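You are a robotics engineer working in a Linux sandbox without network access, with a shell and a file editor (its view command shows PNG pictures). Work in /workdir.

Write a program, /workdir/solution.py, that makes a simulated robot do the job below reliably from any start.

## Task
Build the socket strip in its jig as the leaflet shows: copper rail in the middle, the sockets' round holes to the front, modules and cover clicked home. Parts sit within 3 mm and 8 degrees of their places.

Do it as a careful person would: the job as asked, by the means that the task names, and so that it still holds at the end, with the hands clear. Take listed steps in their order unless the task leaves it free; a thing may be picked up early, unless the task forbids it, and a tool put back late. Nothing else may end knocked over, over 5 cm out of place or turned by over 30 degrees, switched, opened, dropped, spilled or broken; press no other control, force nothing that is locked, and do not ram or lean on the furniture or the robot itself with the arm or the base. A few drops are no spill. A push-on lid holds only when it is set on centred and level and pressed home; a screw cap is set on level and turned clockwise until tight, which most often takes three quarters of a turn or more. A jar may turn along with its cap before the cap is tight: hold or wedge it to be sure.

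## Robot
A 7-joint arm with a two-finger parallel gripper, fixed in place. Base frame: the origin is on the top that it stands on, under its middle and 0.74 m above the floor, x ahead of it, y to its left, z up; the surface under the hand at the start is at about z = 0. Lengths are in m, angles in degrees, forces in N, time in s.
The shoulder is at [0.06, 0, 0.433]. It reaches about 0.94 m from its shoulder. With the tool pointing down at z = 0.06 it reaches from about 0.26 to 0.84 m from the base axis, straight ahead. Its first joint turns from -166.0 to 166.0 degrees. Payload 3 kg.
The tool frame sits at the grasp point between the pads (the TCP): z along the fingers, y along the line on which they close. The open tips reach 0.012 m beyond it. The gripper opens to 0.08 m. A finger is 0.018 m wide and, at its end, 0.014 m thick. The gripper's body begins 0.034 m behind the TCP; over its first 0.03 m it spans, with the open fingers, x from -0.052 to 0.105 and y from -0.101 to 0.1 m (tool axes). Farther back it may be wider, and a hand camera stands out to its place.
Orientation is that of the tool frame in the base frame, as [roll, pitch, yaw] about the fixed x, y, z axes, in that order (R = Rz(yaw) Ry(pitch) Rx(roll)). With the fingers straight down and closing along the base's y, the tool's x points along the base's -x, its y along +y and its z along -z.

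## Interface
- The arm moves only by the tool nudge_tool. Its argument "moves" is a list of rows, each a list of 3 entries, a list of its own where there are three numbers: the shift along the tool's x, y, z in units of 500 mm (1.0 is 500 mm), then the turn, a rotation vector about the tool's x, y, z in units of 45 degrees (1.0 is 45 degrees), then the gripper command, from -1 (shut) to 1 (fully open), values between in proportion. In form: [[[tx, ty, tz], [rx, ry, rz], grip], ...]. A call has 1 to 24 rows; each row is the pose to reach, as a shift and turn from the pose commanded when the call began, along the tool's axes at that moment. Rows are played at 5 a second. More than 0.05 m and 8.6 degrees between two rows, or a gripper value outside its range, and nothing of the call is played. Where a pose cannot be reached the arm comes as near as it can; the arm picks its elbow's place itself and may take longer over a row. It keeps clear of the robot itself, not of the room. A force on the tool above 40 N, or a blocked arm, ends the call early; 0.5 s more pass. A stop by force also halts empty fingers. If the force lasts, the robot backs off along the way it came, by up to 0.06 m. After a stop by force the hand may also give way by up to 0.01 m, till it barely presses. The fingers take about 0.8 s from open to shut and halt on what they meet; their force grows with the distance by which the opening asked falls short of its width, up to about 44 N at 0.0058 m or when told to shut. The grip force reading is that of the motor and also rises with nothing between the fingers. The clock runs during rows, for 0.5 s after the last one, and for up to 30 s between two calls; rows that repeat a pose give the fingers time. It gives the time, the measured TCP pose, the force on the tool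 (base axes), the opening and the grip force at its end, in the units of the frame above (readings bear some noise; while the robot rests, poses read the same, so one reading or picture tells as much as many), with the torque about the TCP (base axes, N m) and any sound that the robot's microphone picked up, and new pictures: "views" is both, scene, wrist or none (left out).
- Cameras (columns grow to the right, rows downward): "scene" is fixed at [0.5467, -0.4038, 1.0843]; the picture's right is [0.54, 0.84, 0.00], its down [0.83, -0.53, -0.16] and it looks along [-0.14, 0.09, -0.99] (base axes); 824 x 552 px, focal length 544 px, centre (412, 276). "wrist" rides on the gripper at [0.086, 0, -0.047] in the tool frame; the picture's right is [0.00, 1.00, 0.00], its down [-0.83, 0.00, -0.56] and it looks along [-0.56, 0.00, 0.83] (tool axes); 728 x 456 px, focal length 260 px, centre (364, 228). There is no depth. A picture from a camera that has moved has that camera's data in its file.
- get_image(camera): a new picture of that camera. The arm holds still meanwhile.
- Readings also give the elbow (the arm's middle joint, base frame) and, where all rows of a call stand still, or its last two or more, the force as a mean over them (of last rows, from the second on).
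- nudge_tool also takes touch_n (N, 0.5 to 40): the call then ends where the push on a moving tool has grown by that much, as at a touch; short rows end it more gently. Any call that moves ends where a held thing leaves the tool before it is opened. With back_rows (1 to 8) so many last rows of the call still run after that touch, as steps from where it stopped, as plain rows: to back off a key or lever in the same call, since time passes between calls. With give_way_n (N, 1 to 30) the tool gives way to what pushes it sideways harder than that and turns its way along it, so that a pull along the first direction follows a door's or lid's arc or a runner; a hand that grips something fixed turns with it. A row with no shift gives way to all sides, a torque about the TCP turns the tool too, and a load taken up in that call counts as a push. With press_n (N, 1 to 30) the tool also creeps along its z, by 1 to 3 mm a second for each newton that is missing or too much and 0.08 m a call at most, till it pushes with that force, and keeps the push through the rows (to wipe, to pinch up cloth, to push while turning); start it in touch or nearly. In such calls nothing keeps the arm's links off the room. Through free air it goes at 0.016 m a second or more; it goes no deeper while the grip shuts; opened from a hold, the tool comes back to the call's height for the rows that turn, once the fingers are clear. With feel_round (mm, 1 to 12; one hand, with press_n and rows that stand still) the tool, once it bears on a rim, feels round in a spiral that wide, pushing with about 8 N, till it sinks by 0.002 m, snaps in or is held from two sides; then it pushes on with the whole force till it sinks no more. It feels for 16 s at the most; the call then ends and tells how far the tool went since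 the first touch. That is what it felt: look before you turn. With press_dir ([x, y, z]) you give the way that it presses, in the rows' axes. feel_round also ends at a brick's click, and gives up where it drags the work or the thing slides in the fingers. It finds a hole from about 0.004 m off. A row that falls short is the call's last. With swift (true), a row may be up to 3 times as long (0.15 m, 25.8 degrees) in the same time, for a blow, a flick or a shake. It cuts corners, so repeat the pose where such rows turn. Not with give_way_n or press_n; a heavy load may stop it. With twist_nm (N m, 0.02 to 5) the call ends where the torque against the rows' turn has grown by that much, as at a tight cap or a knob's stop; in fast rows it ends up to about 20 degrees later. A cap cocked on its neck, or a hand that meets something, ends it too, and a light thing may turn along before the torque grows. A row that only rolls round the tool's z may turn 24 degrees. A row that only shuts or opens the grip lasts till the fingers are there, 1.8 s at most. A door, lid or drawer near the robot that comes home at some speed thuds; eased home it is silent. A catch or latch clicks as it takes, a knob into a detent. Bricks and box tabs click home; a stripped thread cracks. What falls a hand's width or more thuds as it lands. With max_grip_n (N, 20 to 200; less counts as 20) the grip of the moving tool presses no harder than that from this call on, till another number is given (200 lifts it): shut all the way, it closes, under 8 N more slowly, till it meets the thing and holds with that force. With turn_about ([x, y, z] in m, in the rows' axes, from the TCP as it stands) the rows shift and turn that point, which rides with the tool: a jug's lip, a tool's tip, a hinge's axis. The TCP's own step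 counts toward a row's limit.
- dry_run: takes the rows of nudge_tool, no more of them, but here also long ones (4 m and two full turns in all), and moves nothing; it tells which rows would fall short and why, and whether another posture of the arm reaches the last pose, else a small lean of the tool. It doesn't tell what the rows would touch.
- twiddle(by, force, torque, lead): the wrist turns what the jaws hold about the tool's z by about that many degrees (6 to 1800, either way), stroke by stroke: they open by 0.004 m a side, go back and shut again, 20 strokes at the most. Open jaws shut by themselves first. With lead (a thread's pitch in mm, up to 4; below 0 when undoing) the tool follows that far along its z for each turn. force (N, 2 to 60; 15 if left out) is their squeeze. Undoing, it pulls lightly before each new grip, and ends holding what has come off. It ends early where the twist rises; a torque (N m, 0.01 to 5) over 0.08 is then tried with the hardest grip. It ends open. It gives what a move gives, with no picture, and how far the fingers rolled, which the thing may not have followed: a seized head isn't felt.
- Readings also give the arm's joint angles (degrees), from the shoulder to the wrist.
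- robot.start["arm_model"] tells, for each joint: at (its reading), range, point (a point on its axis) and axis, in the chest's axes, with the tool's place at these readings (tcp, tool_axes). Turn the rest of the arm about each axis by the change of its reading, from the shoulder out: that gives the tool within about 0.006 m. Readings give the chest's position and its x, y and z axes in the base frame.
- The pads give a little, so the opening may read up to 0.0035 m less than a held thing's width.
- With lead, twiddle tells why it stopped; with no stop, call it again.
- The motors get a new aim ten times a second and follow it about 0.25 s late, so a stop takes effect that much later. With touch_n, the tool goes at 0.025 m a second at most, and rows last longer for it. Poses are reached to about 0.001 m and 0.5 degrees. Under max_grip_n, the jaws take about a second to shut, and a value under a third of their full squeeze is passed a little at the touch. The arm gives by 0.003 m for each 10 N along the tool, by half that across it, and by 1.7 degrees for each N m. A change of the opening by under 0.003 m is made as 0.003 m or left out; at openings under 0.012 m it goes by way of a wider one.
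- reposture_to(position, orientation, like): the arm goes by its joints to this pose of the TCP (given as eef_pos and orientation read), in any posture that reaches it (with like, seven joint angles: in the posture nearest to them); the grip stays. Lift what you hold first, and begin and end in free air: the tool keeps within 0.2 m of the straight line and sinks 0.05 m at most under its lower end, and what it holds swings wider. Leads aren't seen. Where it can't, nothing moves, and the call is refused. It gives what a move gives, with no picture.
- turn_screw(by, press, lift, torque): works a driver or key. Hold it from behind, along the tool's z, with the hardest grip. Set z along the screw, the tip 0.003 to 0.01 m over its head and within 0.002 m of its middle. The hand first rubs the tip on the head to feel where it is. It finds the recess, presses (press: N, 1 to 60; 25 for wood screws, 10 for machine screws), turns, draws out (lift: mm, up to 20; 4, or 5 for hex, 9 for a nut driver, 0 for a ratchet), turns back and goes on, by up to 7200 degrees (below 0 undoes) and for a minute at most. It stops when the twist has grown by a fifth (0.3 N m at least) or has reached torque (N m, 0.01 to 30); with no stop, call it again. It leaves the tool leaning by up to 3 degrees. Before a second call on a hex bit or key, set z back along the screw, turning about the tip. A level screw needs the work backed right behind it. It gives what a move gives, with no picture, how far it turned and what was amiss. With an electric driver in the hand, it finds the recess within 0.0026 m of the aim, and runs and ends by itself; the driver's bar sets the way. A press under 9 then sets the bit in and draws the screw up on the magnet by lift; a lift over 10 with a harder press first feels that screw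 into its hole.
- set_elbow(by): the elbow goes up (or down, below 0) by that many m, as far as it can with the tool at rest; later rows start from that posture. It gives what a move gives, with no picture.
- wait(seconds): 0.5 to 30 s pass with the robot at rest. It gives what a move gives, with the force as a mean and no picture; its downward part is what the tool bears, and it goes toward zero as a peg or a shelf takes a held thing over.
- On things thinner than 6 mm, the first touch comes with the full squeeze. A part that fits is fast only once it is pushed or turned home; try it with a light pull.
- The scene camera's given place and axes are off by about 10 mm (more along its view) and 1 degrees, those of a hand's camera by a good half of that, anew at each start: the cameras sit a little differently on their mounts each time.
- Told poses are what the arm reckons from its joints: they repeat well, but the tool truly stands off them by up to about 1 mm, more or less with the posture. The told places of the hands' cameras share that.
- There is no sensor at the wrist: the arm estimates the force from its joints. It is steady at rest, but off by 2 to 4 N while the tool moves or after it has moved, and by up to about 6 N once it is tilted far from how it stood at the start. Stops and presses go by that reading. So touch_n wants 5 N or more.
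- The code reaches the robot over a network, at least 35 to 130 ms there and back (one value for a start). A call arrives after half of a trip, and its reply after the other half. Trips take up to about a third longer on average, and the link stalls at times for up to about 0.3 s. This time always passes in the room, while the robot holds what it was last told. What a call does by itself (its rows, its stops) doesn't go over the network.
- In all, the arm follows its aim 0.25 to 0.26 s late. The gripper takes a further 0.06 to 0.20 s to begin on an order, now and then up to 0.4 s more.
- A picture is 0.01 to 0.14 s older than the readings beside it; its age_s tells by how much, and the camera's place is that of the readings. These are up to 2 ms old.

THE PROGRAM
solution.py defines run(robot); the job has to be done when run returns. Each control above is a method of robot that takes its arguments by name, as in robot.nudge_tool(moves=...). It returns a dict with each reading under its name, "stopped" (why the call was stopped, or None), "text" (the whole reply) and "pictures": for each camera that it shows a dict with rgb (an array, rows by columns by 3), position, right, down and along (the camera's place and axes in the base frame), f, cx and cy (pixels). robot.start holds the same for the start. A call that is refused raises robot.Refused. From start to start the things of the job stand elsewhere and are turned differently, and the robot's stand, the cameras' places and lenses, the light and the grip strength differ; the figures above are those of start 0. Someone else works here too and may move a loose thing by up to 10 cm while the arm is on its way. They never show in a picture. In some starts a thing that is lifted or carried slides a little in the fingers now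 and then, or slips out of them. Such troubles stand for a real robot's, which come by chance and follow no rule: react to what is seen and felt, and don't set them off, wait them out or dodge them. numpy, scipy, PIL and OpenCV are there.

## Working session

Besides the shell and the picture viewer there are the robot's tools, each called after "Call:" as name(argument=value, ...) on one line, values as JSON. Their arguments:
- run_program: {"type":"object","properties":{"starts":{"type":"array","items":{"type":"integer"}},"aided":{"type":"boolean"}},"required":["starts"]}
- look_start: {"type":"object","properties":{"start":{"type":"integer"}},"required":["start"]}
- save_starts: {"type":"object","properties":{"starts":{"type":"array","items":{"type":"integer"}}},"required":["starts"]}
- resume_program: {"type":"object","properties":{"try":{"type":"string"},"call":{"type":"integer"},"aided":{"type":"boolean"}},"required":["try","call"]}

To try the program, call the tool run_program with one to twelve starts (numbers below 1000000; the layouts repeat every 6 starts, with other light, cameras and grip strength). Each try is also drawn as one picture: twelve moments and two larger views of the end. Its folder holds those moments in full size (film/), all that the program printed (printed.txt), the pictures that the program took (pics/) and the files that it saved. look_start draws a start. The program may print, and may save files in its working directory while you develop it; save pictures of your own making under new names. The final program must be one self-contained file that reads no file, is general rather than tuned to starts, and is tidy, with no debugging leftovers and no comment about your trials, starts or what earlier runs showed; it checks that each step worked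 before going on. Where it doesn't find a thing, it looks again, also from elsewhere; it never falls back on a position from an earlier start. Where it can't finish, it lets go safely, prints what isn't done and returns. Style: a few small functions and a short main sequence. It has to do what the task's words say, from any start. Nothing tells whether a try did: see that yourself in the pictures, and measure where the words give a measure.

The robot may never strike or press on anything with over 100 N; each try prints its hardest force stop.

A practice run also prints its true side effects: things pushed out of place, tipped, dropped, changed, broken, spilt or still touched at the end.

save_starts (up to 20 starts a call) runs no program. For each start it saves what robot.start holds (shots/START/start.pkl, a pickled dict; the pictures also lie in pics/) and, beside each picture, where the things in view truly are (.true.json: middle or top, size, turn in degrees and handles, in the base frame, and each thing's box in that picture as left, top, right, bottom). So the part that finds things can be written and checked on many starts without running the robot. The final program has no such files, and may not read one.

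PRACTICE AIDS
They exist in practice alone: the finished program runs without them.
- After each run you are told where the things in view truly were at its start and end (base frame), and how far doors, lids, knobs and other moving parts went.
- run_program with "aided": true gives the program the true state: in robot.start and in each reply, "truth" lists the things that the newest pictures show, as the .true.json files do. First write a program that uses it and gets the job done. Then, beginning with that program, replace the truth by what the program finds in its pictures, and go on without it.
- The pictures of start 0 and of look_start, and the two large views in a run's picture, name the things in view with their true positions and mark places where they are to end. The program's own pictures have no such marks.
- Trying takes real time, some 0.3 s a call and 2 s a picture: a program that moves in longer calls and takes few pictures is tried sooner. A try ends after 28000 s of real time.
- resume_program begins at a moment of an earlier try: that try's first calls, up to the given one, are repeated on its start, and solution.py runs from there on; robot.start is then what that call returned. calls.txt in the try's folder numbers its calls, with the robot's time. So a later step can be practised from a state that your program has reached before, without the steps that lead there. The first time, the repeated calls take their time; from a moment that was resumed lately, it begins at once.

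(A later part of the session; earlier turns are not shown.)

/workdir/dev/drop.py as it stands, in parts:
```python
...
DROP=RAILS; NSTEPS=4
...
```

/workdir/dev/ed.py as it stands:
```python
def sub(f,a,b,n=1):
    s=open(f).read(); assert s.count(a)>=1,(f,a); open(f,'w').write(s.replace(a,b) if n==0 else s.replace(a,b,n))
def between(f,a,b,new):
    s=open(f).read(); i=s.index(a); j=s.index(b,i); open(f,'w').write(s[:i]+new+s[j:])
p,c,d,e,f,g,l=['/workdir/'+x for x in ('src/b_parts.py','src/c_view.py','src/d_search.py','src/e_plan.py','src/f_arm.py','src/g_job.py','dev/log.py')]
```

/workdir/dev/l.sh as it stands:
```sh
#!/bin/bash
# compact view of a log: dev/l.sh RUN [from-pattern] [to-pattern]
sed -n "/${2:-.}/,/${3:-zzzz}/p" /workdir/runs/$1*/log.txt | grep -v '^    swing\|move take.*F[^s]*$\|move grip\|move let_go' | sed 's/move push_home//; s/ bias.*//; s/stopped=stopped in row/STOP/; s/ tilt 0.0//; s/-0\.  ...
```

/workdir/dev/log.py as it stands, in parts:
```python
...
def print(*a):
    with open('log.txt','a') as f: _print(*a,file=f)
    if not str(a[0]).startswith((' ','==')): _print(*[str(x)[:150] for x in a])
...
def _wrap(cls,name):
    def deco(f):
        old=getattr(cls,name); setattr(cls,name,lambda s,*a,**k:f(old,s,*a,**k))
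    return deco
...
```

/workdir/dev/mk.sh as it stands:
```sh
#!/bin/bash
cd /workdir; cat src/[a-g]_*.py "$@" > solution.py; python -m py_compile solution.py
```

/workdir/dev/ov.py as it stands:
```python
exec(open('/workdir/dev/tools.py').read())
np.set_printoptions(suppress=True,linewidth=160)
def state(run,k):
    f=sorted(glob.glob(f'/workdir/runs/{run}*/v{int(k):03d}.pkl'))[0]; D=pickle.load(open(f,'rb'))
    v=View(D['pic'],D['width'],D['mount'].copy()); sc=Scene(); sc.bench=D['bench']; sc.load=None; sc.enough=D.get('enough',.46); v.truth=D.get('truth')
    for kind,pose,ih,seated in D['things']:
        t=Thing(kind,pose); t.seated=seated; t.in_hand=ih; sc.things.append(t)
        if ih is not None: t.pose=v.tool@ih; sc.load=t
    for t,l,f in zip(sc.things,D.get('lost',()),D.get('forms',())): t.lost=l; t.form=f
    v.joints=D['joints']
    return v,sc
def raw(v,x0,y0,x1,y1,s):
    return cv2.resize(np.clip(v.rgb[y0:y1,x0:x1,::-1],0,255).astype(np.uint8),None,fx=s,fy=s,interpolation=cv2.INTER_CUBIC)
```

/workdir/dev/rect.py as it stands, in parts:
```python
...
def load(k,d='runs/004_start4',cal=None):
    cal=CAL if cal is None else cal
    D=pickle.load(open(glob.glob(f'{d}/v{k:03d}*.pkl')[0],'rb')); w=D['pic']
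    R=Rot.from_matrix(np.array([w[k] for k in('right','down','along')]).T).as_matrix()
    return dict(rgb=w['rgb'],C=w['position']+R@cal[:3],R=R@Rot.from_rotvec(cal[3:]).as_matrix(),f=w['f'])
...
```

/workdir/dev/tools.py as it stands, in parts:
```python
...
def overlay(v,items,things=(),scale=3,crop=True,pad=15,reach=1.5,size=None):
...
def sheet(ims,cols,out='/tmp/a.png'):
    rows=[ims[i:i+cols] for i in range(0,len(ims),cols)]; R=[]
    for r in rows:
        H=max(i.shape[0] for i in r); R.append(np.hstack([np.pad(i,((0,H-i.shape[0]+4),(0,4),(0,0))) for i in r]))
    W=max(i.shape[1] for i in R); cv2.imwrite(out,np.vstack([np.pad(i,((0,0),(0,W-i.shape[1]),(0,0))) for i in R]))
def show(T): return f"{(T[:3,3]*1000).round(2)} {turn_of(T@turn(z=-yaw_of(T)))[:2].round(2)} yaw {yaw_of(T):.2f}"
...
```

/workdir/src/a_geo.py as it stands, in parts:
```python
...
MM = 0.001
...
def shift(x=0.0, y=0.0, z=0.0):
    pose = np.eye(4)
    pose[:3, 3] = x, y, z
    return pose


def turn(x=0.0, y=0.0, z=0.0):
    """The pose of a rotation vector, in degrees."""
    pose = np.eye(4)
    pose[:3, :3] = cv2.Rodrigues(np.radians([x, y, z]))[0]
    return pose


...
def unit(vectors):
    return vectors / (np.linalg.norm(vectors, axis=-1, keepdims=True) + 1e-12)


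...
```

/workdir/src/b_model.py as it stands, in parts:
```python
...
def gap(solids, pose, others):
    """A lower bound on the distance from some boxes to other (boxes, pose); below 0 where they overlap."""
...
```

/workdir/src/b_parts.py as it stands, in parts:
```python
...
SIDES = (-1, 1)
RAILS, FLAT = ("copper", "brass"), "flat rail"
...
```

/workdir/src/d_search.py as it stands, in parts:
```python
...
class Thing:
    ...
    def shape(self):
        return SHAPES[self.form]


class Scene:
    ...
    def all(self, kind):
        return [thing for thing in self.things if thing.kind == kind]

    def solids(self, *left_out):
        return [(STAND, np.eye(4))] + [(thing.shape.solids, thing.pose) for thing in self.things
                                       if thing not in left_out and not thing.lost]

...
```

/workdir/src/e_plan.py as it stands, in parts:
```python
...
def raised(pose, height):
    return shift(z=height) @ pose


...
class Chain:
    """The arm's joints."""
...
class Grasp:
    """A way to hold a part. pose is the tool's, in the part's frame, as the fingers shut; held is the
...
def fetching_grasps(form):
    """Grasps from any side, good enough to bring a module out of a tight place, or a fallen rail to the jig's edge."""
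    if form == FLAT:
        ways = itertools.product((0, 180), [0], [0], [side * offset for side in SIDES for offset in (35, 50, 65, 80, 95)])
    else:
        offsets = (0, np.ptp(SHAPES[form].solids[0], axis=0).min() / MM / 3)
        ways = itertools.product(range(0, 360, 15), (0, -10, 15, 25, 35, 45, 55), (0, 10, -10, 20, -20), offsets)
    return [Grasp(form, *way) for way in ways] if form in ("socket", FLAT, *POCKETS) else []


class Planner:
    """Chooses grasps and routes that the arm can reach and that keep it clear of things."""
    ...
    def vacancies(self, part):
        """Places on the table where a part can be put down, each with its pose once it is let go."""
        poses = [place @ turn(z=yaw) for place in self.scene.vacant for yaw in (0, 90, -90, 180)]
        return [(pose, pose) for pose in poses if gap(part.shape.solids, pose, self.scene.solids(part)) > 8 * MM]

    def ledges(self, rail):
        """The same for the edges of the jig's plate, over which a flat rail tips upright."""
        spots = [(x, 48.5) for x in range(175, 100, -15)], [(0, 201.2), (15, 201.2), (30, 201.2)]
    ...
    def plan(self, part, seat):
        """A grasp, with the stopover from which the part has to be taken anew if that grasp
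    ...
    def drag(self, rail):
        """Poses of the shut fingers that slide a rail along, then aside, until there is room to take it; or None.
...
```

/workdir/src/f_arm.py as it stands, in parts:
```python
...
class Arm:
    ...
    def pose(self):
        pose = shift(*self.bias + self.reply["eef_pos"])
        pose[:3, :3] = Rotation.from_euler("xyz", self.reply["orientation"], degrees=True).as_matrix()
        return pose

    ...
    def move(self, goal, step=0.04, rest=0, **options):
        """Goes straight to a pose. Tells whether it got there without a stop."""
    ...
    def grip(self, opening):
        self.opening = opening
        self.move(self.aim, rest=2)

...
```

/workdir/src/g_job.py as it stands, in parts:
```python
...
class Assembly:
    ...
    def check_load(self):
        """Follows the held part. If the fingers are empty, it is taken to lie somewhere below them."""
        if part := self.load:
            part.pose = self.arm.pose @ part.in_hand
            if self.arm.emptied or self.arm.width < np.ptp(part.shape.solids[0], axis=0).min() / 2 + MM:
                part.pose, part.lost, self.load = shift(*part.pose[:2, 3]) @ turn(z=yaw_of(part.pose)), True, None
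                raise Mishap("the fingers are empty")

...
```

View /tmp/a.png

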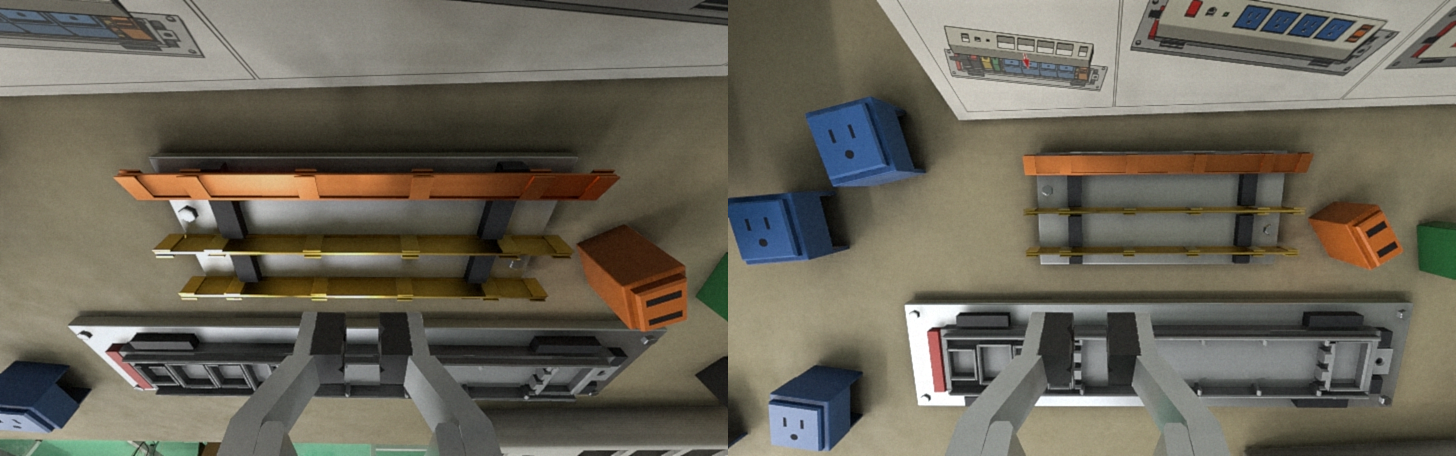

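```bash
cd /workdir; cat > /tmp/e.py <<'EOF'
exec(open('/workdir/dev/ed.py').read())
sub(e,"ways = itertools.product((0, 180), [0], [0], [side * offset for side in SIDES for offset in (35, 50, 65, 80, 95)])",
"ways = itertools.product((0, 180), [0], (0, 12, -12, 22, -22), (35, -35, 50, -50, 65, -65, 80, -80, 95, -95))")
sub(e,'''        """Places on the table where a part can be put down, each with its pose once it is let go."""
        poses = [place @ turn(z=yaw) for place in self.scene.vacant for yaw in (0, 90, -90, 180)]
        return [(pose, pose) for pose in poses if gap(part.shape.solids, pose, self.scene.solids(part)) > 8 * MM]
''','''        """Places on the table where a part can be put down, each with its pose once it is let go.
        A flat rail may be let go just above the table, since slanting fingers reach below it."""
        poses = [place @ turn(z=yaw) for place in self.scene.vacant for yaw in (0, 90, -90, 180)]
        poses = [pose for pose in poses if gap(part.shape.solids, pose, self.scene.solids(part)) > 8 * MM]
        return [(raised(pose, lift), pose) for lift in ((0, 10 * MM) if part.form == FLAT else [0]) for pose in poses]
''')
EOF
python /tmp/e.py; cat > /tmp/t.py <<'EOF'
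exec(open('/workdir/dev/ov.py').read())
import time
_gi=Grasp.__init__
def _g(s,k,*w): _gi(s,k,*w); s.way=tuple(int(x) for x in w)
Grasp.__init__=_g
v,sc=state('034_start3',19); sc.vacant=pickle.load(open('/workdir/runs/034_start3/v019.pkl','rb'))['vacant']
S=pickle.load(open('/workdir/runs/034_start3/start.pkl','rb')); ch=Chain(S); pl=Planner(ch,sc); pl.margin=1.2*MM
t=sc.all('copper')[0]; t.lost=False; seat=sc.all('shell')[0].pose@shift(.0335,0,.004)
for P in (t.pose,shift(.451,-.047,.012),shift(.451,-.047,.012)@turn(z=180),shift(.421,-.047,.012),shift(.421,-.047,.012)@turn(z=180)):
    t.pose=P; t0=time.time(); r=pl.plan(t,seat)
    if r: print('plan',r[0].way,show(r[1]),time.time()-t0)
    else:
        d=pl.drag(t); print('drag',d and [show(x) for x in d],time.time()-t0)
EOF
python /tmp/t.py | sed 's/np.float64//g'
```

```text
drag ['[450.85 -47.94  27.78] [   0.4 -180. ] yaw -89.87', '[450.85 -47.94  27.78] [   0.4 -180. ] yaw -89.87', '[450.88 -63.94  27.78] [ -18.42 -179.06] yaw -95.87'] 3.29679799079895
drag ['[451.  -47.   28.8] [  -0. -180.] yaw -90.00', '[451.  -47.   28.8] [  -0. -180.] yaw -90.00', '[451.  -63.   28.8] [  18.82 -179.01] yaw -84.00'] 3.5411760807037354
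drag ['[451.  -47.   28.8] [  -0. -180.] yaw -90.00', '[451.  -47.   28.8] [  -0. -180.] yaw -90.00', '[451.  -63.   28.8] [  18.82 -179.01] yaw -84.00'] 3.2435503005981445
plan (180, 0, -22, -80) [ 304.22 -152.28    8.  ] [0. 0.] yaw -0.02 1.4355814456939697
plan (0, 0, -22, -80) [ 624.22 -152.4     8.  ] [0. 0.] yaw -0.02 0.591890811920166
```

```bash
cd /workdir; cat > dev/drop2.py <<'EOF'

# ======== forced drops ========
import os
_dropped=set(); _rng=[None]
@_wrap(Assembly,'take')
def _(old,s,part,grasp):
    old(s,part,grasp)
    if _rng[0] is None: _rng[0]=np.random.default_rng(int(time.time()*1000)%100000)
    r=_rng[0]
    if part.kind!='brass' and id(part) not in _dropped:
        _dropped.add(id(part)); J=s.base.pose
        to=(J[:3,3]-s.arm.aim[:3,3])*[1,1,0]
        d=unit(to)*r.uniform(0,40)*MM+[0,0,r.uniform(-10,10)*MM]
        if part.kind=='copper': d=d*0.1
        rot=[r.uniform(-3,3),r.uniform(-6,6),r.uniform(-6,6)]
        print('  DROP',d*1000,np.round(rot))
        s.arm.move(shift(*d)@s.arm.aim@turn(*rot),rest=1); s.arm.grip(s.arm.width+.016); s.arm.grip(0); s.arm.emptied=True; s.check_load()
EOF
dev/mk.sh dev/log.py dev/drop2.py
```

```text
(no output)
```

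Call:
run_program(starts=[3,1,2,4], aided=true)

```text
start 3: the program ran to its end; ended at 1124 s after 626 calls; force stops 0; side effects: none; picture: runs/035_start3/film.png
truly, at the start (base frame, m): bottom shell middle [0.299, -0.324, 0.007], turned 3.0 degrees; brass rail middle [0.45, -0.08, 0.013], turned 0.0 degrees; copper rail middle [0.45, -0.05, 0.013], turned 0.0 degrees; brass rail middle [0.45, -0.11, 0.013], turned 0.0 degrees; cord boot middle [0.753, -0.107, 0.014], turned -20.0 degrees; socket module middle [0.176, -0.239, 0.018], turned -9.0 degrees; socket module middle [0.057, -0.269, 0.018], turned 16.0 degrees; socket module middle [0.25, -0.034, 0.018], turned 13.0 degrees; socket module middle [0.185, -0.089, 0.018], turned 4.0 degrees; switch module middle [0.736, -0.212, 0.019], turned -3.0 degrees; breaker module middle [0.788, -0.229, 0.02], turned -24.0 degrees; charger module middle [0.585, -0.096, 0.018], turned 35.0 degrees; surge module middle [0.659, -0.109, 0.018], turned 14.0 degrees; strip cover middle [0.704, -0.315, 0.016], turned 4.0 degrees
truly, at the end (base frame, m): bottom shell middle [0.459, -0.2, 0.015], turned 0.0 degrees; cord boot middle [0.753, -0.107, 0.014], turned -20.0 degrees; socket module middle [0.415, -0.2, 0.031], turned 0.0 degrees; socket module middle [0.461, -0.2, 0.031], turned 0.0 degrees; socket module middle [0.507, -0.2, 0.03], turned 0.0 degrees; socket module middle [0.553, -0.2, 0.03], turned 0.0 degrees; switch module middle [0.75, -0.225, 0.011], turned 150.0 degrees; breaker module middle [0.788, -0.229, 0.02], turned -24.0 degrees; charger module middle [0.598, -0.2, 0.03], turned 0.0 degrees; surge module middle [0.374, -0.2, 0.03], turned -1.0 degrees; strip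 cover middle [0.704, -0.315, 0.016], turned 4.0 degrees; leaflet middle [0.514, 0.086, 0.133], turned 1.0 degrees
shell: the fingers are empty
copper: the fingers are empty
socket: the fingers are empty
socket: the fingers are empty
socket: the fingers are empty
socket: the fingers are empty
charger: the fingers are empty
surge: the fingers are empty
switch: the fingers are empty
Stopped, as the switch is lost. Not put in: switch, breaker, boot, cover.

start 1: the program ran to its end; ended at 731 s after 413 calls; force stops 0; side effects: none; picture: runs/035_start1/film.png
truly, at the start (base frame, m): bottom shell middle [0.3, -0.685, 0.007], turned 91.0 degrees; brass rail middle [0.08, -0.45, 0.013], turned 90.0 degrees; copper rail middle [0.05, -0.45, 0.013], turned 90.0 degrees; brass rail middle [0.11, -0.45, 0.013], turned 90.0 degrees; cord boot middle [0.133, -0.191, 0.014], turned 115.0 degrees; socket module middle [0.179, -0.705, 0.018], turned 91.0 degrees; socket module middle [0.201, -0.776, 0.018], turned 92.0 degrees; socket module middle [0.043, -0.643, 0.018], turned 67.0 degrees; socket module middle [0.112, -0.792, 0.018], turned 72.0 degrees; switch module middle [0.212, -0.14, 0.019], turned 114.0 degrees; breaker module middle [0.278, -0.236, 0.02], turned 60.0 degrees; charger module middle [-0.004, -0.37, 0.018], turned 107.0 degrees; strip cover middle [0.343, -0.268, 0.016], turned 90.0 degrees
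truly, at the end (base frame, m): bottom shell middle [0.199, -0.441, 0.015], turned 90.0 degrees; brass rail middle [0.214, -0.416, 0.019], turned 90.0 degrees; copper rail middle [0.199, -0.416, 0.019], turned 90.0 degrees; brass rail middle [0.184, -0.416, 0.019], turned 90.0 degrees; cord boot middle [0.133, -0.191, 0.014], turned 115.0 degrees; socket module middle [0.212, -0.74, 0.018], turned -47.0 degrees; socket module middle [0.199, -0.485, 0.03], turned 90.0 degrees; socket module middle [0.043, -0.643, 0.018], turned 67.0 degrees; socket module middle [0.199, -0.439, 0.03], turned 90.0 degrees; switch module middle [0.212, -0.14, 0.019], turned 114.0 degrees; breaker module middle [0.278, -0.236, 0.02], turned 60.0 degrees; charger module middle [-0.004, -0.37, 0.018], turned 107.0 degrees; surge module middle [0.03, -0.22, 0.018], turned 95.0 degrees; strip cover middle [0.343, -0.268, 0.016], turned 90.0 degrees; leaflet middle [-0.159, -0.505, 0.133], turned 87.0 degrees
shell: the fingers are empty
copper: the fingers are empty
brass: the fingers are empty
socket: the fingers are empty
socket: the fingers are empty
socket: it didn't go in
socket: it didn't go in
socket: it didn't go in
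socket: it didn't go in
socket: it didn't go in
socket: it didn't go in
socket: it didn't go in
socket: it didn't go in
socket: the fingers are empty
Stopped, as the socket is lost. Not put in: socket, socket, charger, surge, switch, breaker, boot, cover.

start 2: the program ran to its end; ended at 720 s after 405 calls; force stops 0; side effects: none; picture: runs/035_start2/film.png
truly, at the start (base frame, m): bottom shell middle [0.176, -0.364, 0.007], turned 2.0 degrees; brass rail middle [0.4, -0.13, 0.013], turned 0.0 degrees; copper rail middle [0.4, -0.1, 0.013], turned 0.0 degrees; brass rail middle [0.4, -0.16, 0.013], turned 0.0 degrees; cord boot middle [0.754, -0.121, 0.014], turned -6.0 degrees; socket module middle [0.13, -0.247, 0.018], turned -6.0 degrees; socket module middle [0.04, -0.205, 0.018], turned 8.0 degrees; socket module middle [0.256, -0.1, 0.018], turned 31.0 degrees; socket module middle [0.145, -0.152, 0.018], turned -6.0 degrees; switch module middle [0.684, -0.141, 0.019], turned 24.0 degrees; breaker module middle [0.759, -0.294, 0.02], turned 18.0 degrees; charger module middle [0.543, -0.143, 0.018], turned -8.0 degrees; surge module middle [0.658, -0.206, 0.018], turned -10.0 degrees; strip cover middle [0.609, -0.356, 0.016], turned 0.0 degrees; leaflet middle [0.421, 0.053, 0.133], turned 1.0 degrees
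truly, at the end (base frame, m): bottom shell middle [0.408, -0.25, 0.015], turned 0.0 degrees; cord boot middle [0.754, -0.121, 0.014], turned -6.0 degrees; socket module middle [0.364, -0.25, 0.03], turned 0.0 degrees; socket module middle [0.457, -0.25, 0.03], turned 0.0 degrees; socket module middle [0.41, -0.25, 0.03], turned 0.0 degrees; socket module middle [0.502, -0.25, 0.03], turned 0.0 degrees; switch module middle [0.684, -0.141, 0.019], turned 24.0 degrees; breaker module middle [0.759, -0.294, 0.02], turned 18.0 degrees; charger module middle [0.493, -0.147, 0.018], turned -11.0 degrees; surge module middle [0.658, -0.206, 0.018], turned -10.0 degrees; strip cover middle [0.609, -0.356, 0.016], turned 0.0 degrees; leaflet middle [0.421, 0.053, 0.133], turned 1.0 degrees
shell: the fingers are empty
copper: the fingers are empty
socket: the fingers are empty
socket: the fingers are empty
socket: the fingers are empty
socket: the fingers are empty
socket: it didn't go in
charger: the fingers are empty
Stopped, as the charger is lost. Not put in: charger, surge, switch, breaker, boot, cover.

start 4: the program ran to its end; ended at 874 s after 403 calls; force stops 2, the hardest at 40 N; side effects: none; picture: runs/035_start4/film.png
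truly, at the start (base frame, m): bottom shell middle [0.27, -0.303, 0.007], turned -7.0 degrees; brass rail middle [0.45, -0.08, 0.013], turned 0.0 degrees; copper rail middle [0.45, -0.05, 0.013], turned 0.0 degrees; brass rail middle [0.45, -0.11, 0.013], turned 0.0 degrees; cord boot middle [0.792, -0.145, 0.014], turned -26.0 degrees; socket module middle [0.188, -0.172, 0.018], turned -6.0 degrees; socket module middle [0.062, -0.205, 0.018], turned 24.0 degrees; socket module middle [0.263, -0.073, 0.018], turned 0.0 degrees; socket module middle [0.192, -0.013, 0.018], turned 29.0 degrees; switch module middle [0.718, -0.191, 0.019], turned 8.0 degrees; breaker module middle [0.719, -0.135, 0.02], turned 15.0 degrees; charger module middle [0.659, -0.081, 0.018], turned -24.0 degrees; surge module middle [0.726, -0.069, 0.018], turned -30.0 degrees; strip cover middle [0.706, -0.313, 0.016], turned 8.0 degrees; leaflet middle [0.494, 0.119, 0.133], turned -16.0 degrees
truly, at the end (base frame, m): bottom shell middle [0.459, -0.2, 0.015], turned 0.0 degrees; brass rail middle [0.45, -0.08, 0.013], turned 0.0 degrees; copper rail middle [0.565, -0.271, 0.002], turned -179.0 degrees; brass rail middle [0.45, -0.11, 0.013], turned 0.0 degrees; cord boot middle [0.792, -0.145, 0.014], turned -26.0 degrees; socket module middle [0.188, -0.172, 0.018], turned -6.0 degrees; socket module middle [0.062, -0.205, 0.018], turned 24.0 degrees; socket module middle [0.263, -0.073, 0.018], turned 0.0 degrees; socket module middle [0.192, -0.013, 0.018], turned 29.0 degrees; switch module middle [0.718, -0.191, 0.019], turned 8.0 degrees; breaker module middle [0.719, -0.135, 0.02], turned 15.0 degrees; surge module middle [0.726, -0.069, 0.018], turned -30.0 degrees;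 strip cover middle [0.706, -0.313, 0.016], turned 8.0 degrees; leaflet middle [0.494, 0.119, 0.133], turned -16.0 degrees
shell: the fingers are empty
copper: the fingers are empty
Stopped, as the copper couldn't be put in. Not put in: copper, brass, brass, socket, socket, socket, socket, charger, surge, switch, breaker, boot, co
```

```bash
cd /workdir; F='hunted\|recover\|RECOVER\|  drag\|  plan\|^[a-z]*: \|^!\|DROP\|TRUTH\|  load\|STOP\|find\|FIND'; echo S3; W=150 dev/l.sh 035_start3 '== switch' | grep "$F" | uniq | tail -8; echo S1;  W=150 dev/l.sh 035_start1 '== socket' | grep "$F" | uniq | sed -n 9,60p | cut -c1-140; echo S2; W=150 dev/l.sh 035_start2 '== charger' | grep "$F" | uniq | tail -12;
```

```text
S3
 find switch [0.79] (736.3,-212.3,0.0) yaw -2.9 [ 0. 0. 0. 0. 0. -0.4] 1s
 DROP [-22.8 0.9 5.6] [ 3. -4. -2.]
switch: the fingers are empty
 TRUTH switch module [0.75, -0.225, 0.011] 150.0 tilt 90 [0.0, 0.022]
 NORECOVER switch [0.24] (715.2,-213.0,0.0) yaw -0.7 4s
 TRUTH switch module [0.75, -0.225, 0.011] 150.0 tilt 90 [0.0, 0.022]
 NORECOVER switch [0.47] (715.2,-213.0,0.0) yaw -0.7 4s
S1
 TRUTH socket module [0.126, -0.751, 0.018] 70.0 tilt 0 [0.0, 0.036]
 TRUTH socket module [0.179, -0.705, 0.018] 91.0 tilt 0 [0.0, 0.036]
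 TRUTH socket module [0.201, -0.776, 0.018] 92.0 tilt 0 [0.0, 0.036]
 TRUTH socket module [0.126, -0.751, 0.018] 70.0 tilt 0 [0.0, 0.036]
 recover socket [0.68] (128.5,-750.5,-0.5) yaw 70.0 tilt 0.2 28s
 hunted socket (128.5,-750.5,-0.5) yaw 70.0 tilt 0.2 0.68 [0.43, 0.58, 0.43]
 find socket [0.66] (203.6,-776.2,-0.0) yaw 92.4 [-0.1 -0.5 0 0. 0. 0.1] 3s
 DROP [0 5.6 -5.3] [-1. 2. 6.]
socket: the fingers are empty
 TRUTH socket module [0.179, -0.705, 0.018] 91.0 tilt 0 [0.0, 0.036]
 TRUTH socket module [0.201, -0.765, 0.018] 87.0 tilt 0 [0.0, 0.036]
 TRUTH socket module [0.126, -0.751, 0.018] 70.0 tilt 0 [0.0, 0.036]
 TRUTH socket module [0.179, -0.705, 0.018] 91.0 tilt 0 [0.0, 0.036]
 TRUTH socket module [0.201, -0.765, 0.018] 87.0 tilt 0 [0.0, 0.036]
 TRUTH socket module [0.126, -0.751, 0.018] 70.0 tilt 0 [0.0, 0.036]
 TRUTH socket module [0.179, -0.705, 0.018] 91.0 tilt 0 [0.0, 0.036]
 TRUTH socket module [0.201, -0.765, 0.018] 87.0 tilt 0 [0.0, 0.036]
 TRUTH socket module [0.126, -0.751, 0.018] 70.0 tilt 0 [0.0, 0.036]
 recover socket [0.67] (203.6,-763.9,-0.6) yaw 86.6 tilt 0.8 22s
 hunted socket (203.6,-763.9,-0.6) yaw 86.6 tilt 0.8 0.67 [0.38, 0.56, 0.39]
 find socket [0.69] (204.0,-764.4,-0.6) yaw 86.5 tilt 0.8 [-0.5 -0.4 0. 0 0. -0.1] 3s
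 find socket [0.65] (128.7,-751.0,-0.5) yaw 69.6 tilt 0.2 [-0.3 -0.4 0 0. 0 -0.3] 3s
 [ 0.7 -0.5 -7.4 0 -0.1 -0.1] t511 F[0.1, -1.3, 2.9] w45.0 g40.3 STOP 4: the force on the tool changed by as much as was asked; the commande
socket: it didn't go in
 [ 0.8 0 -6.9 0. 0. -0.1] t538 F[1.8, -3.2, 3.5] w44.8 g38.5 STOP 4: the force on the tool changed by as much as was asked; the commanded po
socket: it didn't go in
 [ 0.3 -0.2 -9.6 0.1 -0.1 -0.1] t549 F[1.2, -1.1, 2.8] w44.8 g38.6 STOP 4: the force on the tool changed by as much as was asked; the comman
socket: it didn't go in
 [ 0.5 -0.8 -9.8 0. -0.2 0. ] t562 F[-0.1, -1.3, 4.0] w44.8 g38.7 STOP 4: the force on the tool changed by as much as was asked; the command
socket: it didn't go in
 [ 0.2 0.6 -9. 0. 0.1 0.1] t577 F[-0.8, -2.1, 3.1] w44.8 g38.7 STOP 4: the force on the tool changed by as much as was asked; the commanded 
socket: it didn't go in
 [ 0.4 -0.2 -9.3 0. 0.1 0.1] t590 F[0.8, -0.6, 3.2] w44.8 g38.9 STOP 4: the force on the tool changed by as much as was asked; the commanded
socket: it didn't go in
 [ 0.4 -0.5 -9.5 0. 0.1 0 ] t603 F[-0.5, -1.5, 3.6] w44.8 g39.0 STOP 4: the force on the tool changed by as much as was asked; the commanded
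socket: it didn't go in
 [ 0.7 0.3 -7.2 0.1 0.2 0 ] t616 F[-0.8, -0.3, 5.1] w44.8 g38.8 STOP 4: the force on the tool changed by as much as was asked; the commanded
 find socket [0.6] (181.3,-705.1,-0.0) yaw 90.9 [ 0. -0.4 0 0. 0 -0.1] 2s
 DROP [ 3.1 38.8 2.5] [0 3. 3.]
socket: the fingers are empty
 TRUTH socket module [0.212, -0.74, 0.018] -47.0 tilt 180 [0.0, 0.036]
 NORECOVER socket [0.4] (184.6,-667.0,0.0) yaw 88.1 11s
 TRUTH socket module [0.212, -0.74, 0.018] -47.0 tilt 180 [0.0, 0.036]
 NORECOVER socket [0.36] (184.6,-667.0,0.0) yaw 88.1 10s
 TRUTH socket module [0.212, -0.74, 0.018] -47.0 tilt 180 [0.0, 0.036]
 NORECOVER socket [0.06] (184.6,-667.0,0.0) yaw 88.1 11s
 TRUTH socket module [0.212, -0.74, 0.018] -47.0 tilt 180 [0.0, 0.036]
 NORECOVER socket [0.4] (184.6,-667.0,0.0) yaw 88.1 15s
 TRUTH socket module [0.212, -0.74, 0.018] -47.0 tilt 180 [0.0, 0.036]
 NORECOVER socket [0.4] (184.6,-667.0,0.0) yaw 88.1 20s
S2
 DROP [-25.9 -19.3 9.4] [1. 4. 4.]
charger: the fingers are empty
 TRUTH charger module [0.493, -0.147, 0.018] -11.0 tilt 75 [0.0, 0.037]
 NORECOVER charger [0.29] (513.7,-161.6,0.0) yaw -11.9 7s
 TRUTH charger module [0.493, -0.147, 0.018] -11.0 tilt 75 [0.0, 0.037]
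 NORECOVER charger [0.24] (513.7,-161.6,0.0) yaw -11.9 10s
 TRUTH charger module [0.493, -0.147, 0.018] -11.0 tilt 75 [0.0, 0.037]
 NORECOVER charger [0.23] (513.7,-161.6,0.0) yaw -11.9 8s
 TRUTH charger module [0.493, -0.147, 0.018] -11.0 tilt 75 [0.0, 0.037]
 NORECOVER charger [0.24] (513.7,-161.6,0.0) yaw -11.9 14s
 TRUTH charger module [0.493, -0.147, 0.018] -11.0 tilt 75 [0.0, 0.037]
 NORECOVER charger [0.24] (513.7,-161.6,0.0) yaw -11.9 8s
```

```bash
cd /workdir; F='hunted\|  drag\|  plan\|^[a-z]*: \|^!\|DROP\|TRUTH\|STOP'; W=170 dev/l.sh 035_start4 '== copper' | grep "$F" | uniq | sed 's/ \[0\.[0-9]*, 0\.[0-9]*, 0\.[0-9]*\]$//' | awk '/TRUTH/{t=$0;next}{if(t&&/hunted/)print t; print}' | head -44
```

```text
 DROP [ 0.2 -0.9 0.7] [-3. -4. 3.]
copper: the fingers are empty
 TRUTH copper rail [0.45, -0.058, 0.014] -4.0 tilt 90 [0.012, 0.017]
 hunted flat rail (450.8,-57.4,12.1) yaw -4.2 tilt 0.8 0.51
 TRUTH copper rail [0.565, -0.252, 0.006] 180.0 tilt 45 [0.0, 0.012]
 hunted flat rail (565.1,-249.9,2.6) yaw -0.1 tilt 11.1 0.56
 TRUTH copper rail [0.565, -0.252, 0.006] -180.0 tilt 45 [0.0, 0.012]
 hunted flat rail (564.8,-250.1,2.4) yaw -0.0 tilt 10.6 0.57
 TRUTH copper rail [0.565, -0.252, 0.006] -180.0 tilt 45 [0.0, 0.012]
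 hunted flat rail (565.2,-250.0,2.7) yaw -0.1 tilt 10.9 0.53
 TRUTH copper rail [0.565, -0.252, 0.006] -180.0 tilt 45 [0.0, 0.012]
 hunted flat rail (565.4,-250.1,2.2) yaw -0.0 tilt 11.1 0.56
 TRUTH copper rail [0.565, -0.252, 0.006] -180.0 tilt 45 [0.0, 0.012]
 hunted flat rail (556.3,-250.4,1.5) yaw -0.1 tilt 2.0 0.44
 TRUTH copper rail [0.565, -0.267, 0.002] 180.0 tilt 90 [0.0, 0.005]
 hunted flat rail (573.1,-265.7,-0.0) yaw 179.9 tilt 3.3 0.37
 move make_room [-0.9 -1. -0.2 0. -0.2 0.3] t498 F[-3.9, 2.3, 1.0] w0.0 g0.0 STOP 2: the force on the tool passed its limit at 40 N (the readings are from after the stop)
 TRUTH copper rail [0.565, -0.269, 0.002] -180.0 tilt 90 [0.0, 0.005]
 hunted flat rail (565.2,-267.7,0.1) yaw 0.1 tilt 0.6 0.52
 move make_room [ 3.6 1.2 -0.1 0. 0.1 -0.1] t548 F[-0.5, 0.0, 0.7] w0.4 g0.0 STOP 2: the force on the tool passed its limit at 40 N (the readings are from after the stop)
 TRUTH copper rail [0.565, -0.271, 0.002] -179.0 tilt 90 [0.0, 0.005]
 hunted flat rail (565.7,-269.7,0.1) yaw 0.5 tilt 0.7 0.51
 TRUTH copper rail [0.565, -0.271, 0.002] -179.0 tilt 90 [0.0, 0.005]
 hunted flat rail (565.7,-269.6,0.2) yaw 0.5 tilt 0.4 0.56
 TRUTH copper rail [0.565, -0.271, 0.002] -179.0 tilt 90 [0.0, 0.005]
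 hunted flat rail (565.6,-269.5,0.1) yaw 0.5 tilt 0.5 0.53
 TRUTH copper rail [0.565, -0.271, 0.002] -179.0 tilt 90 [0.0, 0.005]
 hunted flat rail (565.8,-269.7,0.1) yaw 0.5 tilt 0.9 0.51
 TRUTH copper rail [0.565, -0.271, 0.002] -179.0 tilt 90 [0.0, 0.005]
 hunted flat rail (565.5,-269.6,0.3) yaw 0.5 tilt 0.6 0.54
 TRUTH copper rail [0.565, -0.271, 0.002] -179.0 tilt 90 [0.0, 0.005]
 hunted flat rail (565.6,-269.6,0.0) yaw 0.5 tilt 0.4 0.53
 TRUTH copper rail [0.565, -0.271, 0.002] -179.0 tilt 90 [0.0, 0.005]
 hunted flat rail (565.5,-269.5,0.1) yaw 0.5 tilt 1.0 0.52
```

```bash
cd /workdir; F='hunted\| drag\| plan\|DROP\|make_room\|set_down'; W=200 dev/l.sh 035_start4 '== copper' | grep "$F" | sed 's/ tilt 0.0//g; s/ \[0\.[0-9]*, 0\.[0-9]*, 0\.[0-9]*\]$//; s/ w0.0 g.*//' | awk '/make_room/{n++; if(n%6!=3&&n%6!=5)next}{print}' | head -36; echo;  W=200 dev/l.sh 035_start1 '== socket' | grep -v "TRUTH" | grep -n " load\| base\| plan\| sits\|go in\|snap" | sed 's/ \[(.*//' | cut -c1-120 | sed -n 6,42p
```

```text
 plan copper (450.6,-49.2,6.0) yaw -0.0 (180, 0, 0, -28) 2.5 0s
 DROP [ 0.2 -0.9 0.7] [-3. -4. 3.]
 hunted flat rail (450.8,-57.4,12.1) yaw -4.2 tilt 0.8 0.51
 plan copper (450.8,-57.4,12.1) yaw -4.2 tilt 0.8 (180, 0, 0, -95) via (565.5,-247.7,8.0) yaw -180.0 2.5 44s
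 move set_down [-0.5 0.8 -0.2 0. -0.2 0. ] t200 F[-0.2, 0.3, 0.9] w11.7 g45.0
 move set_down [-0.6 0.8 -0.6 0. -0.2 0. ] t202 F[-0.9, 0.9, 0.9] w11.7 g44.9
 hunted flat rail (565.1,-249.9,2.6) yaw -0.1 tilt 11.1 0.56
 plan copper (565.1,-249.9,2.6) yaw -0.1 tilt 11.1 None 1.2 44s
 drag ['(525.1,-260.9,19.4) yaw 89.9', '(525.1,-260.9,19.4) yaw 89.9', '(525.1,-290.9,19.4) yaw 89.9'] 2s
 move make_room [-0.7 1.3 -0.3 0.1 0.3 -0.1] t252 F[-1.5, -1.4, 7.5]
 move make_room [-0.5 0.8 4.6 0.2 0.4 -0.1] t255 F[-1.1, 1.8, 0.7]
 hunted flat rail (564.8,-250.1,2.4) yaw -0.0 tilt 10.6 0.57
 plan copper (564.8,-250.1,2.4) yaw -0.0 tilt 10.6 None 1.2 41s
 drag ['(524.8,-261.0,19.2) yaw 90.0', '(524.8,-261.0,19.2) yaw 90.0', '(524.8,-291.0,19.2) yaw 90.0'] 2s
 move make_room [-0.9 -0.4 -0.2 0.1 0.1 0.3] t300 F[-2.2, -0.7, 6.6]
 move make_room [-0.4 -0.9 6.7 0.2 0.2 0.3] t302 F[-3.4, 2.5, 2.4]
 hunted flat rail (565.2,-250.0,2.7) yaw -0.1 tilt 10.9 0.53
 plan copper (565.2,-250.0,2.7) yaw -0.1 tilt 10.9 None 1.2 42s
 drag ['(525.2,-260.9,19.5) yaw 89.9', '(525.2,-260.9,19.5) yaw 89.9', '(525.1,-290.9,19.5) yaw 89.9'] 2s
 move make_room [-0.7 -0.3 -0.1 -0.3 0 0. ] t348 F[-1.2, 0.5, 7.1]
 move make_room [-0.2 0.3 5.5 -0.3 0 0. ] t350 F[-2.2, 2.6, 1.6]
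 hunted flat rail (565.4,-250.1,2.2) yaw -0.0 tilt 11.1 0.56
 plan copper (565.4,-250.1,2.2) yaw -0.0 tilt 11.1 None 1.2 55s
 drag ['(525.3,-261.1,19.0) yaw 90.0', '(525.3,-261.1,19.0) yaw 90.0', '(525.3,-291.1,19.0) yaw 90.0'] 2s
 move make_room [-1.4 0 -0.2 0.1 -0.3 -0.2] t399 F[-0.4, -1.4, 6.2]
 move make_room [ 0.3 0.3 6.7 0.1 -0.2 -0.4] t401 F[-0.5, 5.2, 4.2]
 hunted flat rail (556.3,-250.4,1.5) yaw -0.1 tilt 2.0 0.44
 plan copper (556.3,-250.4,1.5) yaw -0.1 tilt 2.0 None 1.2 49s
 drag ['(556.3,-256.4,18.3) yaw 89.9', '(556.3,-256.4,18.3) yaw 89.9', '(556.3,-286.4,18.3) yaw 89.9'] 2s
 move make_room [-0.3 1. -5.8 -0.2 0.1 0.4] t445 F[-0.6, 0.2, 6.5]
 move make_room [ 0.5 0.3 -4. -0.1 0.2 0.3] t447 F[-0.6, 2.0, 1.3]
 hunted flat rail (573.1,-265.7,-0.0) yaw 179.9 tilt 3.3 0.37
 plan copper (573.1,-265.7,-0.0) yaw 179.9 tilt 3.3 None 1.2 45s
 drag ['(573.1,-265.7,16.8) yaw -90.1', '(573.1,-265.7,16.8) yaw -90.1', '(573.1,-274.7,16.8) yaw -90.1'] 1s
 move make_room [ 0.3 0. -0.2 0. 0. 0.4] t496 F[-3.6, 1.8, 7.0]
 move make_room [-0.9 -1. -0.2 0. -0.2 0.3] t498 F[-3.9, 2.3, 1.0]

49: [ 0.8 0.1 -5.8 0. 0. -0.1] t484 F[-1.0, 2.6, 15.4] w45.2 g40.9 heard=snap
51: base [-0.2 0 0. 0 0 0.1] 0.75
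52: sits socket [ 0. -0.1 -0.1 0. 0.1 0.1] 0.74
54: plan socket (128.5,-750.5,-0.5) yaw 70.0 tilt 0.2 (180, 0, 0, 0) 2.5 0s
59: load [ 0.5 -0.5 0.2 0.1 0. 0 ]
60: base [-0.4 0. 0 0 0 0. ] 0.77
74:socket: it didn't go in
76: load [ 0. 0 0 0. 0. 0.]
77: base [ 1. 0.4 0. 0 0. 0 ] 0.76
84:socket: it didn't go in
86: load [-0.4 0. -0.8 0 -0.2 0 ]
87: base [0 0. 0. 0 0. 0.] 0.77
99:socket: it didn't go in
101: load [ 0.1 0. 0 0 -0.1 0. ]
102: base [ 0. 0. 0. 0. 0. -0.] 0.75
112:socket: it didn't go in
114: load [ 0.1 0. 0.2 0. 0 0 ]
115: base [-0.5 -0.1 0 0 0. 0. ] 0.74
125:socket: it didn't go in
127: load [ 0. 0. 0 0 0. 0.]
128: base [-0.5 0.3 0 0 0. 0. ] 0.76
141:socket: it didn't go in
143: load [0 0 0 0. 0.1 0 ]
144: base [ 0.9 -0.9 0. 0 0. 0. ] 0.73
155:socket: it didn't go in
157: load [ 0. 0. 0 0 0. 0.]
158: base [ 0.1 0.7 0. 0 0. -0.1] 0.76
170:socket: it didn't go in
172: load [ 0. 0 0 0 0. -0.]
173: base [0 -0.1 0. 0. 0. 0 ] 0.74
179: [ 0.4 -0.1 -2.6 0. 0.2 0.1] t619 F[-0.5, -1.5, 11.7] w44.8 g39.1 heard=snap
181: base [-0.4 0.1 0. 0. 0 0. ] 0.63
182: sits socket [ 0.2 0.1 0.2 0 -0.3 0 ] 0.78
184: plan socket (180.9,-705.1,0.0) yaw 91.1 (180, 0, 0, 0) 2.5 0s
```

```bash
cd /workdir; W=110 dev/l.sh 035_start1 '== socket' | grep -v "TRUTH" | sed -n '38,49p;54,84p;172,180p' | sed 's/ \[(.*//'
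```

```text
 base [ 0.5 0.2 0 0. 0 0 ] 0.78
 move settle [-0.1 0.7 -0.2 0. 0.1 -0.1] t475 F[0.2, -1.3, 2.0] w45.2 g40.9
 move settle [-0.2 0.5 -0.3 0. 0.2 -0.1] t476 F[0.2, -1.4, 2.1] w45.2 g40.9
 move settle [0 -1. -0.1 0. 0.2 -0.1] t476 F[0.1, -1.3, 1.9] w45.2 g40.9
 move settle [-0.3 0.7 0 0. 0.2 -0.1] t477 F[0.0, -0.9, 2.1] w45.2 g40.7
 [ 0.4 0.3 -1.5 -0.1 0.2 -0.1] t479 F[0.9, -1.0, 5.7] w45.2 g41.0
 [ 0.6 0.2 -3.4 -0.1 0.3 -0.1] t480 F[-0.2, 1.4, 10.7] w45.2 g40.5
 [ 1. 0.1 -5.3 -0.1 0.5 -0.1] t481 F[-0.7, 3.1, 15.6] w45.2 g40.5
 [ 1.2 0.1 -7.2 0. 0.6 -0.1] t482 F[-1.7, 5.5, 20.6] w45.2 g41.2
 [ 1.4 0 -9.1 0. 0.8 -0.1] t482 F[-2.4, 7.8, 26.0] w45.2 g40.4
 [ 0.8 0.2 -6.3 -0.2 0.4 0. ] t483 F[-0.2, 0.0, 11.8] w45.2 g40.9
 [ 0.8 0.1 -5.8 0. 0. -0.1] t484 F[-1.0, 2.6, 15.4] w45.2 g40.9 heard=snap
 plan socket (128.5,-750.5,-0.5) yaw 70.0 tilt 0.2 (180, 0, 0, 0) 2.5 0s
 look v52
 find socket [0.65] (128.7,-751.0,-0.5) yaw 69.6 tilt 0.2 [-0.3 -0.4 0 0. 0 -0.3] 3s
 move settle [ 0.1 -0.4 -0.3 0. 0. -0.3] t495 F[-0.3, -0.9, 1.4] w58.2 g0.0
 look v53
 load [ 0.5 -0.5 0.2 0.1 0. 0 ]
 base [-0.4 0. 0 0 0 0. ] 0.77
 move settle [-0.8 0.1 0.3 0 -0.1 -0.1] t506 F[-0.1, -0.5, 1.4] w45.0 g40.0
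 move settle [-0.7 0.1 0.2 0 -0.1 -0.1] t507 F[-0.1, -0.6, 1.5] w45.0 g40.1
 move settle [ 0.2 0.9 0.4 0 -0.1 -0.1] t508 F[-0.3, -0.3, 1.2] w45.0 g39.6
 move settle [-0.1 -0.2 0.6 0 -0.1 -0.1] t509 F[-0.9, -0.5, 1.9] w45.0 g40.1
 [ 0.7 -0.5 -7.4 0 -0.1 -0.1] t511 F[0.1, -1.3, 2.9] w45.0 g40.3 STOP 4: the force on the tool changed by as m
 [ 0.2 -0.3 -1.5 0 0. -0.1] t512 F[1.5, -0.6, 6.1] w45.0 g39.9
 [-0.1 -0.3 -2.1 0.1 0. -0.1] t513 F[1.6, -0.5, 7.6] w45.0 g40.6
 [-0.1 -0.3 -2.7 0.1 0. -0.1] t514 F[1.4, -1.0, 9.7] w45.0 g39.5
 [ 0. -0.3 -4.2 0.1 0. -0.1] t514 F[0.9, 0.1, 12.7] w45.0 g39.9
 [ 0.3 -0.4 -5.1 0.1 -0.1 -0.1] t515 F[0.6, 1.6, 17.1] w45.0 g39.6
 [ 0.3 -0.4 -5.1 0.1 -0.1 -0.1] t516 F[0.6, 1.5, 17.1] w45.0 g40.2
 [-0.2 0.2 -0.3 0.1 -0.1 -0.1] t518 F[0.7, -1.8, 3.7] w45.0 g40.2
 move insert [-0.7 0 0.4 0 -0.1 -0.1] t518 F[-0.9, -0.3, 1.2] w45.0 g40.0
socket: it didn't go in
 look v54
 load [ 0. 0 0 0. 0. 0.]
 base [ 1. 0.4 0. 0 0. 0 ] 0.76
 move settle [-0.4 -0.2 -0.4 -0.1 -0.1 0.3] t522 F[-0.6, -0.9, 2.0] w45.0 g40.2
 [ 0.4 0. -4. 0.1 0. 0.2] t524 F[2.2, 0.2, 10.8] w45.0 g40.1
 [ 0.5 -0.2 -5.1 0. -0.1 0.2] t525 F[1.8, 2.2, 14.4] w45.0 g40.0
 [ 0.5 -0.2 -5.1 0. -0.1 0.2] t526 F[1.8, 2.1, 14.3] w45.0 g40.3
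 [ 0.4 -0.2 -0.1 0. 0. 0.2] t528 F[3.3, -2.1, 1.7] w45.0 g40.6
 move insert [-0.4 0.4 -0.4 -0.1 -0.1 0.3] t528 F[-0.5, -1.5, 1.4] w45.0 g39.6
socket: it didn't go in
 load [ 0. 0 0 0 0. -0.]
 base [0 -0.1 0. 0. 0. 0 ] 0.74
 move settle [ 0.3 0. 0.3 0. 0.2 0 ] t614 F[0.9, -2.0, 1.5] w44.8 g39.1
 [ 0.7 0.3 -7.2 0.1 0.2 0 ] t616 F[-0.8, -0.3, 5.1] w44.8 g38.8 STOP 4: the force on the tool changed by as mu
 [ 0.5 0.2 -1.6 0. 0.4 0.1] t617 F[-1.6, -1.5, 9.2] w44.8 g38.8
 [ 0.4 0. -3.1 0. 0.4 0.1] t618 F[-1.6, -1.4, 11.3] w44.8 g38.8
 [ 0.5 -0.1 -4.2 0. 0.4 0.1] t618 F[-1.9, -0.3, 15.1] w44.8 g38.9
 [ 0.4 -0.1 -2.6 0. 0.2 0.1] t619 F[-0.5, -1.5, 11.7] w44.8 g39.1 heard=snap
 look v62
```

```bash
cd /workdir; grep -A1 "look v5[0-4]\|look v61" runs/035_start1/log.txt | grep -v TRUTH | cut -c1-220; cat > /tmp/t.py <<'EOF'
exec(open('/workdir/dev/ov.py').read())
ims=[]
for k in (50,53,54,61):
    v,sc=state('035_start1',k); t=sc.load
    if t is None: continue
    ims.append(overlay(v,[(t.shape,t.pose)],size=(600,450),pad=40))
    print(k,[(x['centre'],x['yaw'],x['tilt']) for x in v.truth if 'socket' in x['name'] and x['centre'][2]>.04], show(t.pose))
sheet(ims,2)
EOF
python /tmp/t.py
```

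```text
  look v50 bias [ 0.9  0.3 -0. ]
  load [-0.3 -0.4  0.2  0.1  0.4 -0.1] [(0.54, [-0.3, -0.4, 0.2, 0.1, 0.4, -0.1]), (0.59, [-0.7, -0.4, 0.3, 0.1, 0.9, -0.0])]
--
  look v51 bias [1.3 0.1 0.5]
  base [-0.2 -0.   0.  -0.  -0.   0.1] 0.75
--
  look v52 bias [ 1.1 -0.2  0.3]
  find socket [0.65] (128.7,-751.0,-0.5) yaw 69.6 tilt 0.2 [-0.3 -0.4 -0.   0.  -0.  -0.3] 3s
--
  look v53 bias [1.1 0.1 0.4]
  load [ 0.5 -0.5  0.2  0.1  0.  -0. ] [(0.28, [0.5, -0.5, 0.2, 0.1, 0.0, -0.0]), (0.29, [0.1, -0.5, -0.2, 0.1, 1.0, 0.0])]
--
  look v54 bias [1.3 0.2 0.5]
  load [ 0. -0. -0.  0.  0.  0.] [(0.28, [0.0, -0.0, -0.0, 0.0, 0.0, 0.0]), (0.31, [-0.5, -0.0, -0.4, 0.0, 1.1, -0.1])]
--
  look v61 bias [1.1 0.2 0.2]
  load [ 0. -0. -0. -0.  0. -0.] [(0.27, [0.0, -0.0, -0.0, -0.0, 0.0, -0.0]), (0.24, [-0.4, 0.1, -1.7, -0.0, 2.6, -0.0])]
50 [([0.202, -0.481, 0.075], 90.0, 1)] [ 203.28 -479.57   56.36] [ 0.2  -0.04] yaw 89.98
53 [([0.202, -0.44, 0.071], 90.0, 1)] [ 203.52 -439.97   57.6 ] [-0.2   0.03] yaw 89.83
54 [([0.202, -0.44, 0.071], 90.0, 0)] [ 204.15 -439.42   57.53] [ 0.03 -0.04] yaw 90.19
61 [([0.201, -0.439, 0.068], 90.0, 1)] [ 203.49 -438.33   56.9 ] [0.21 0.29] yaw 90.01
```

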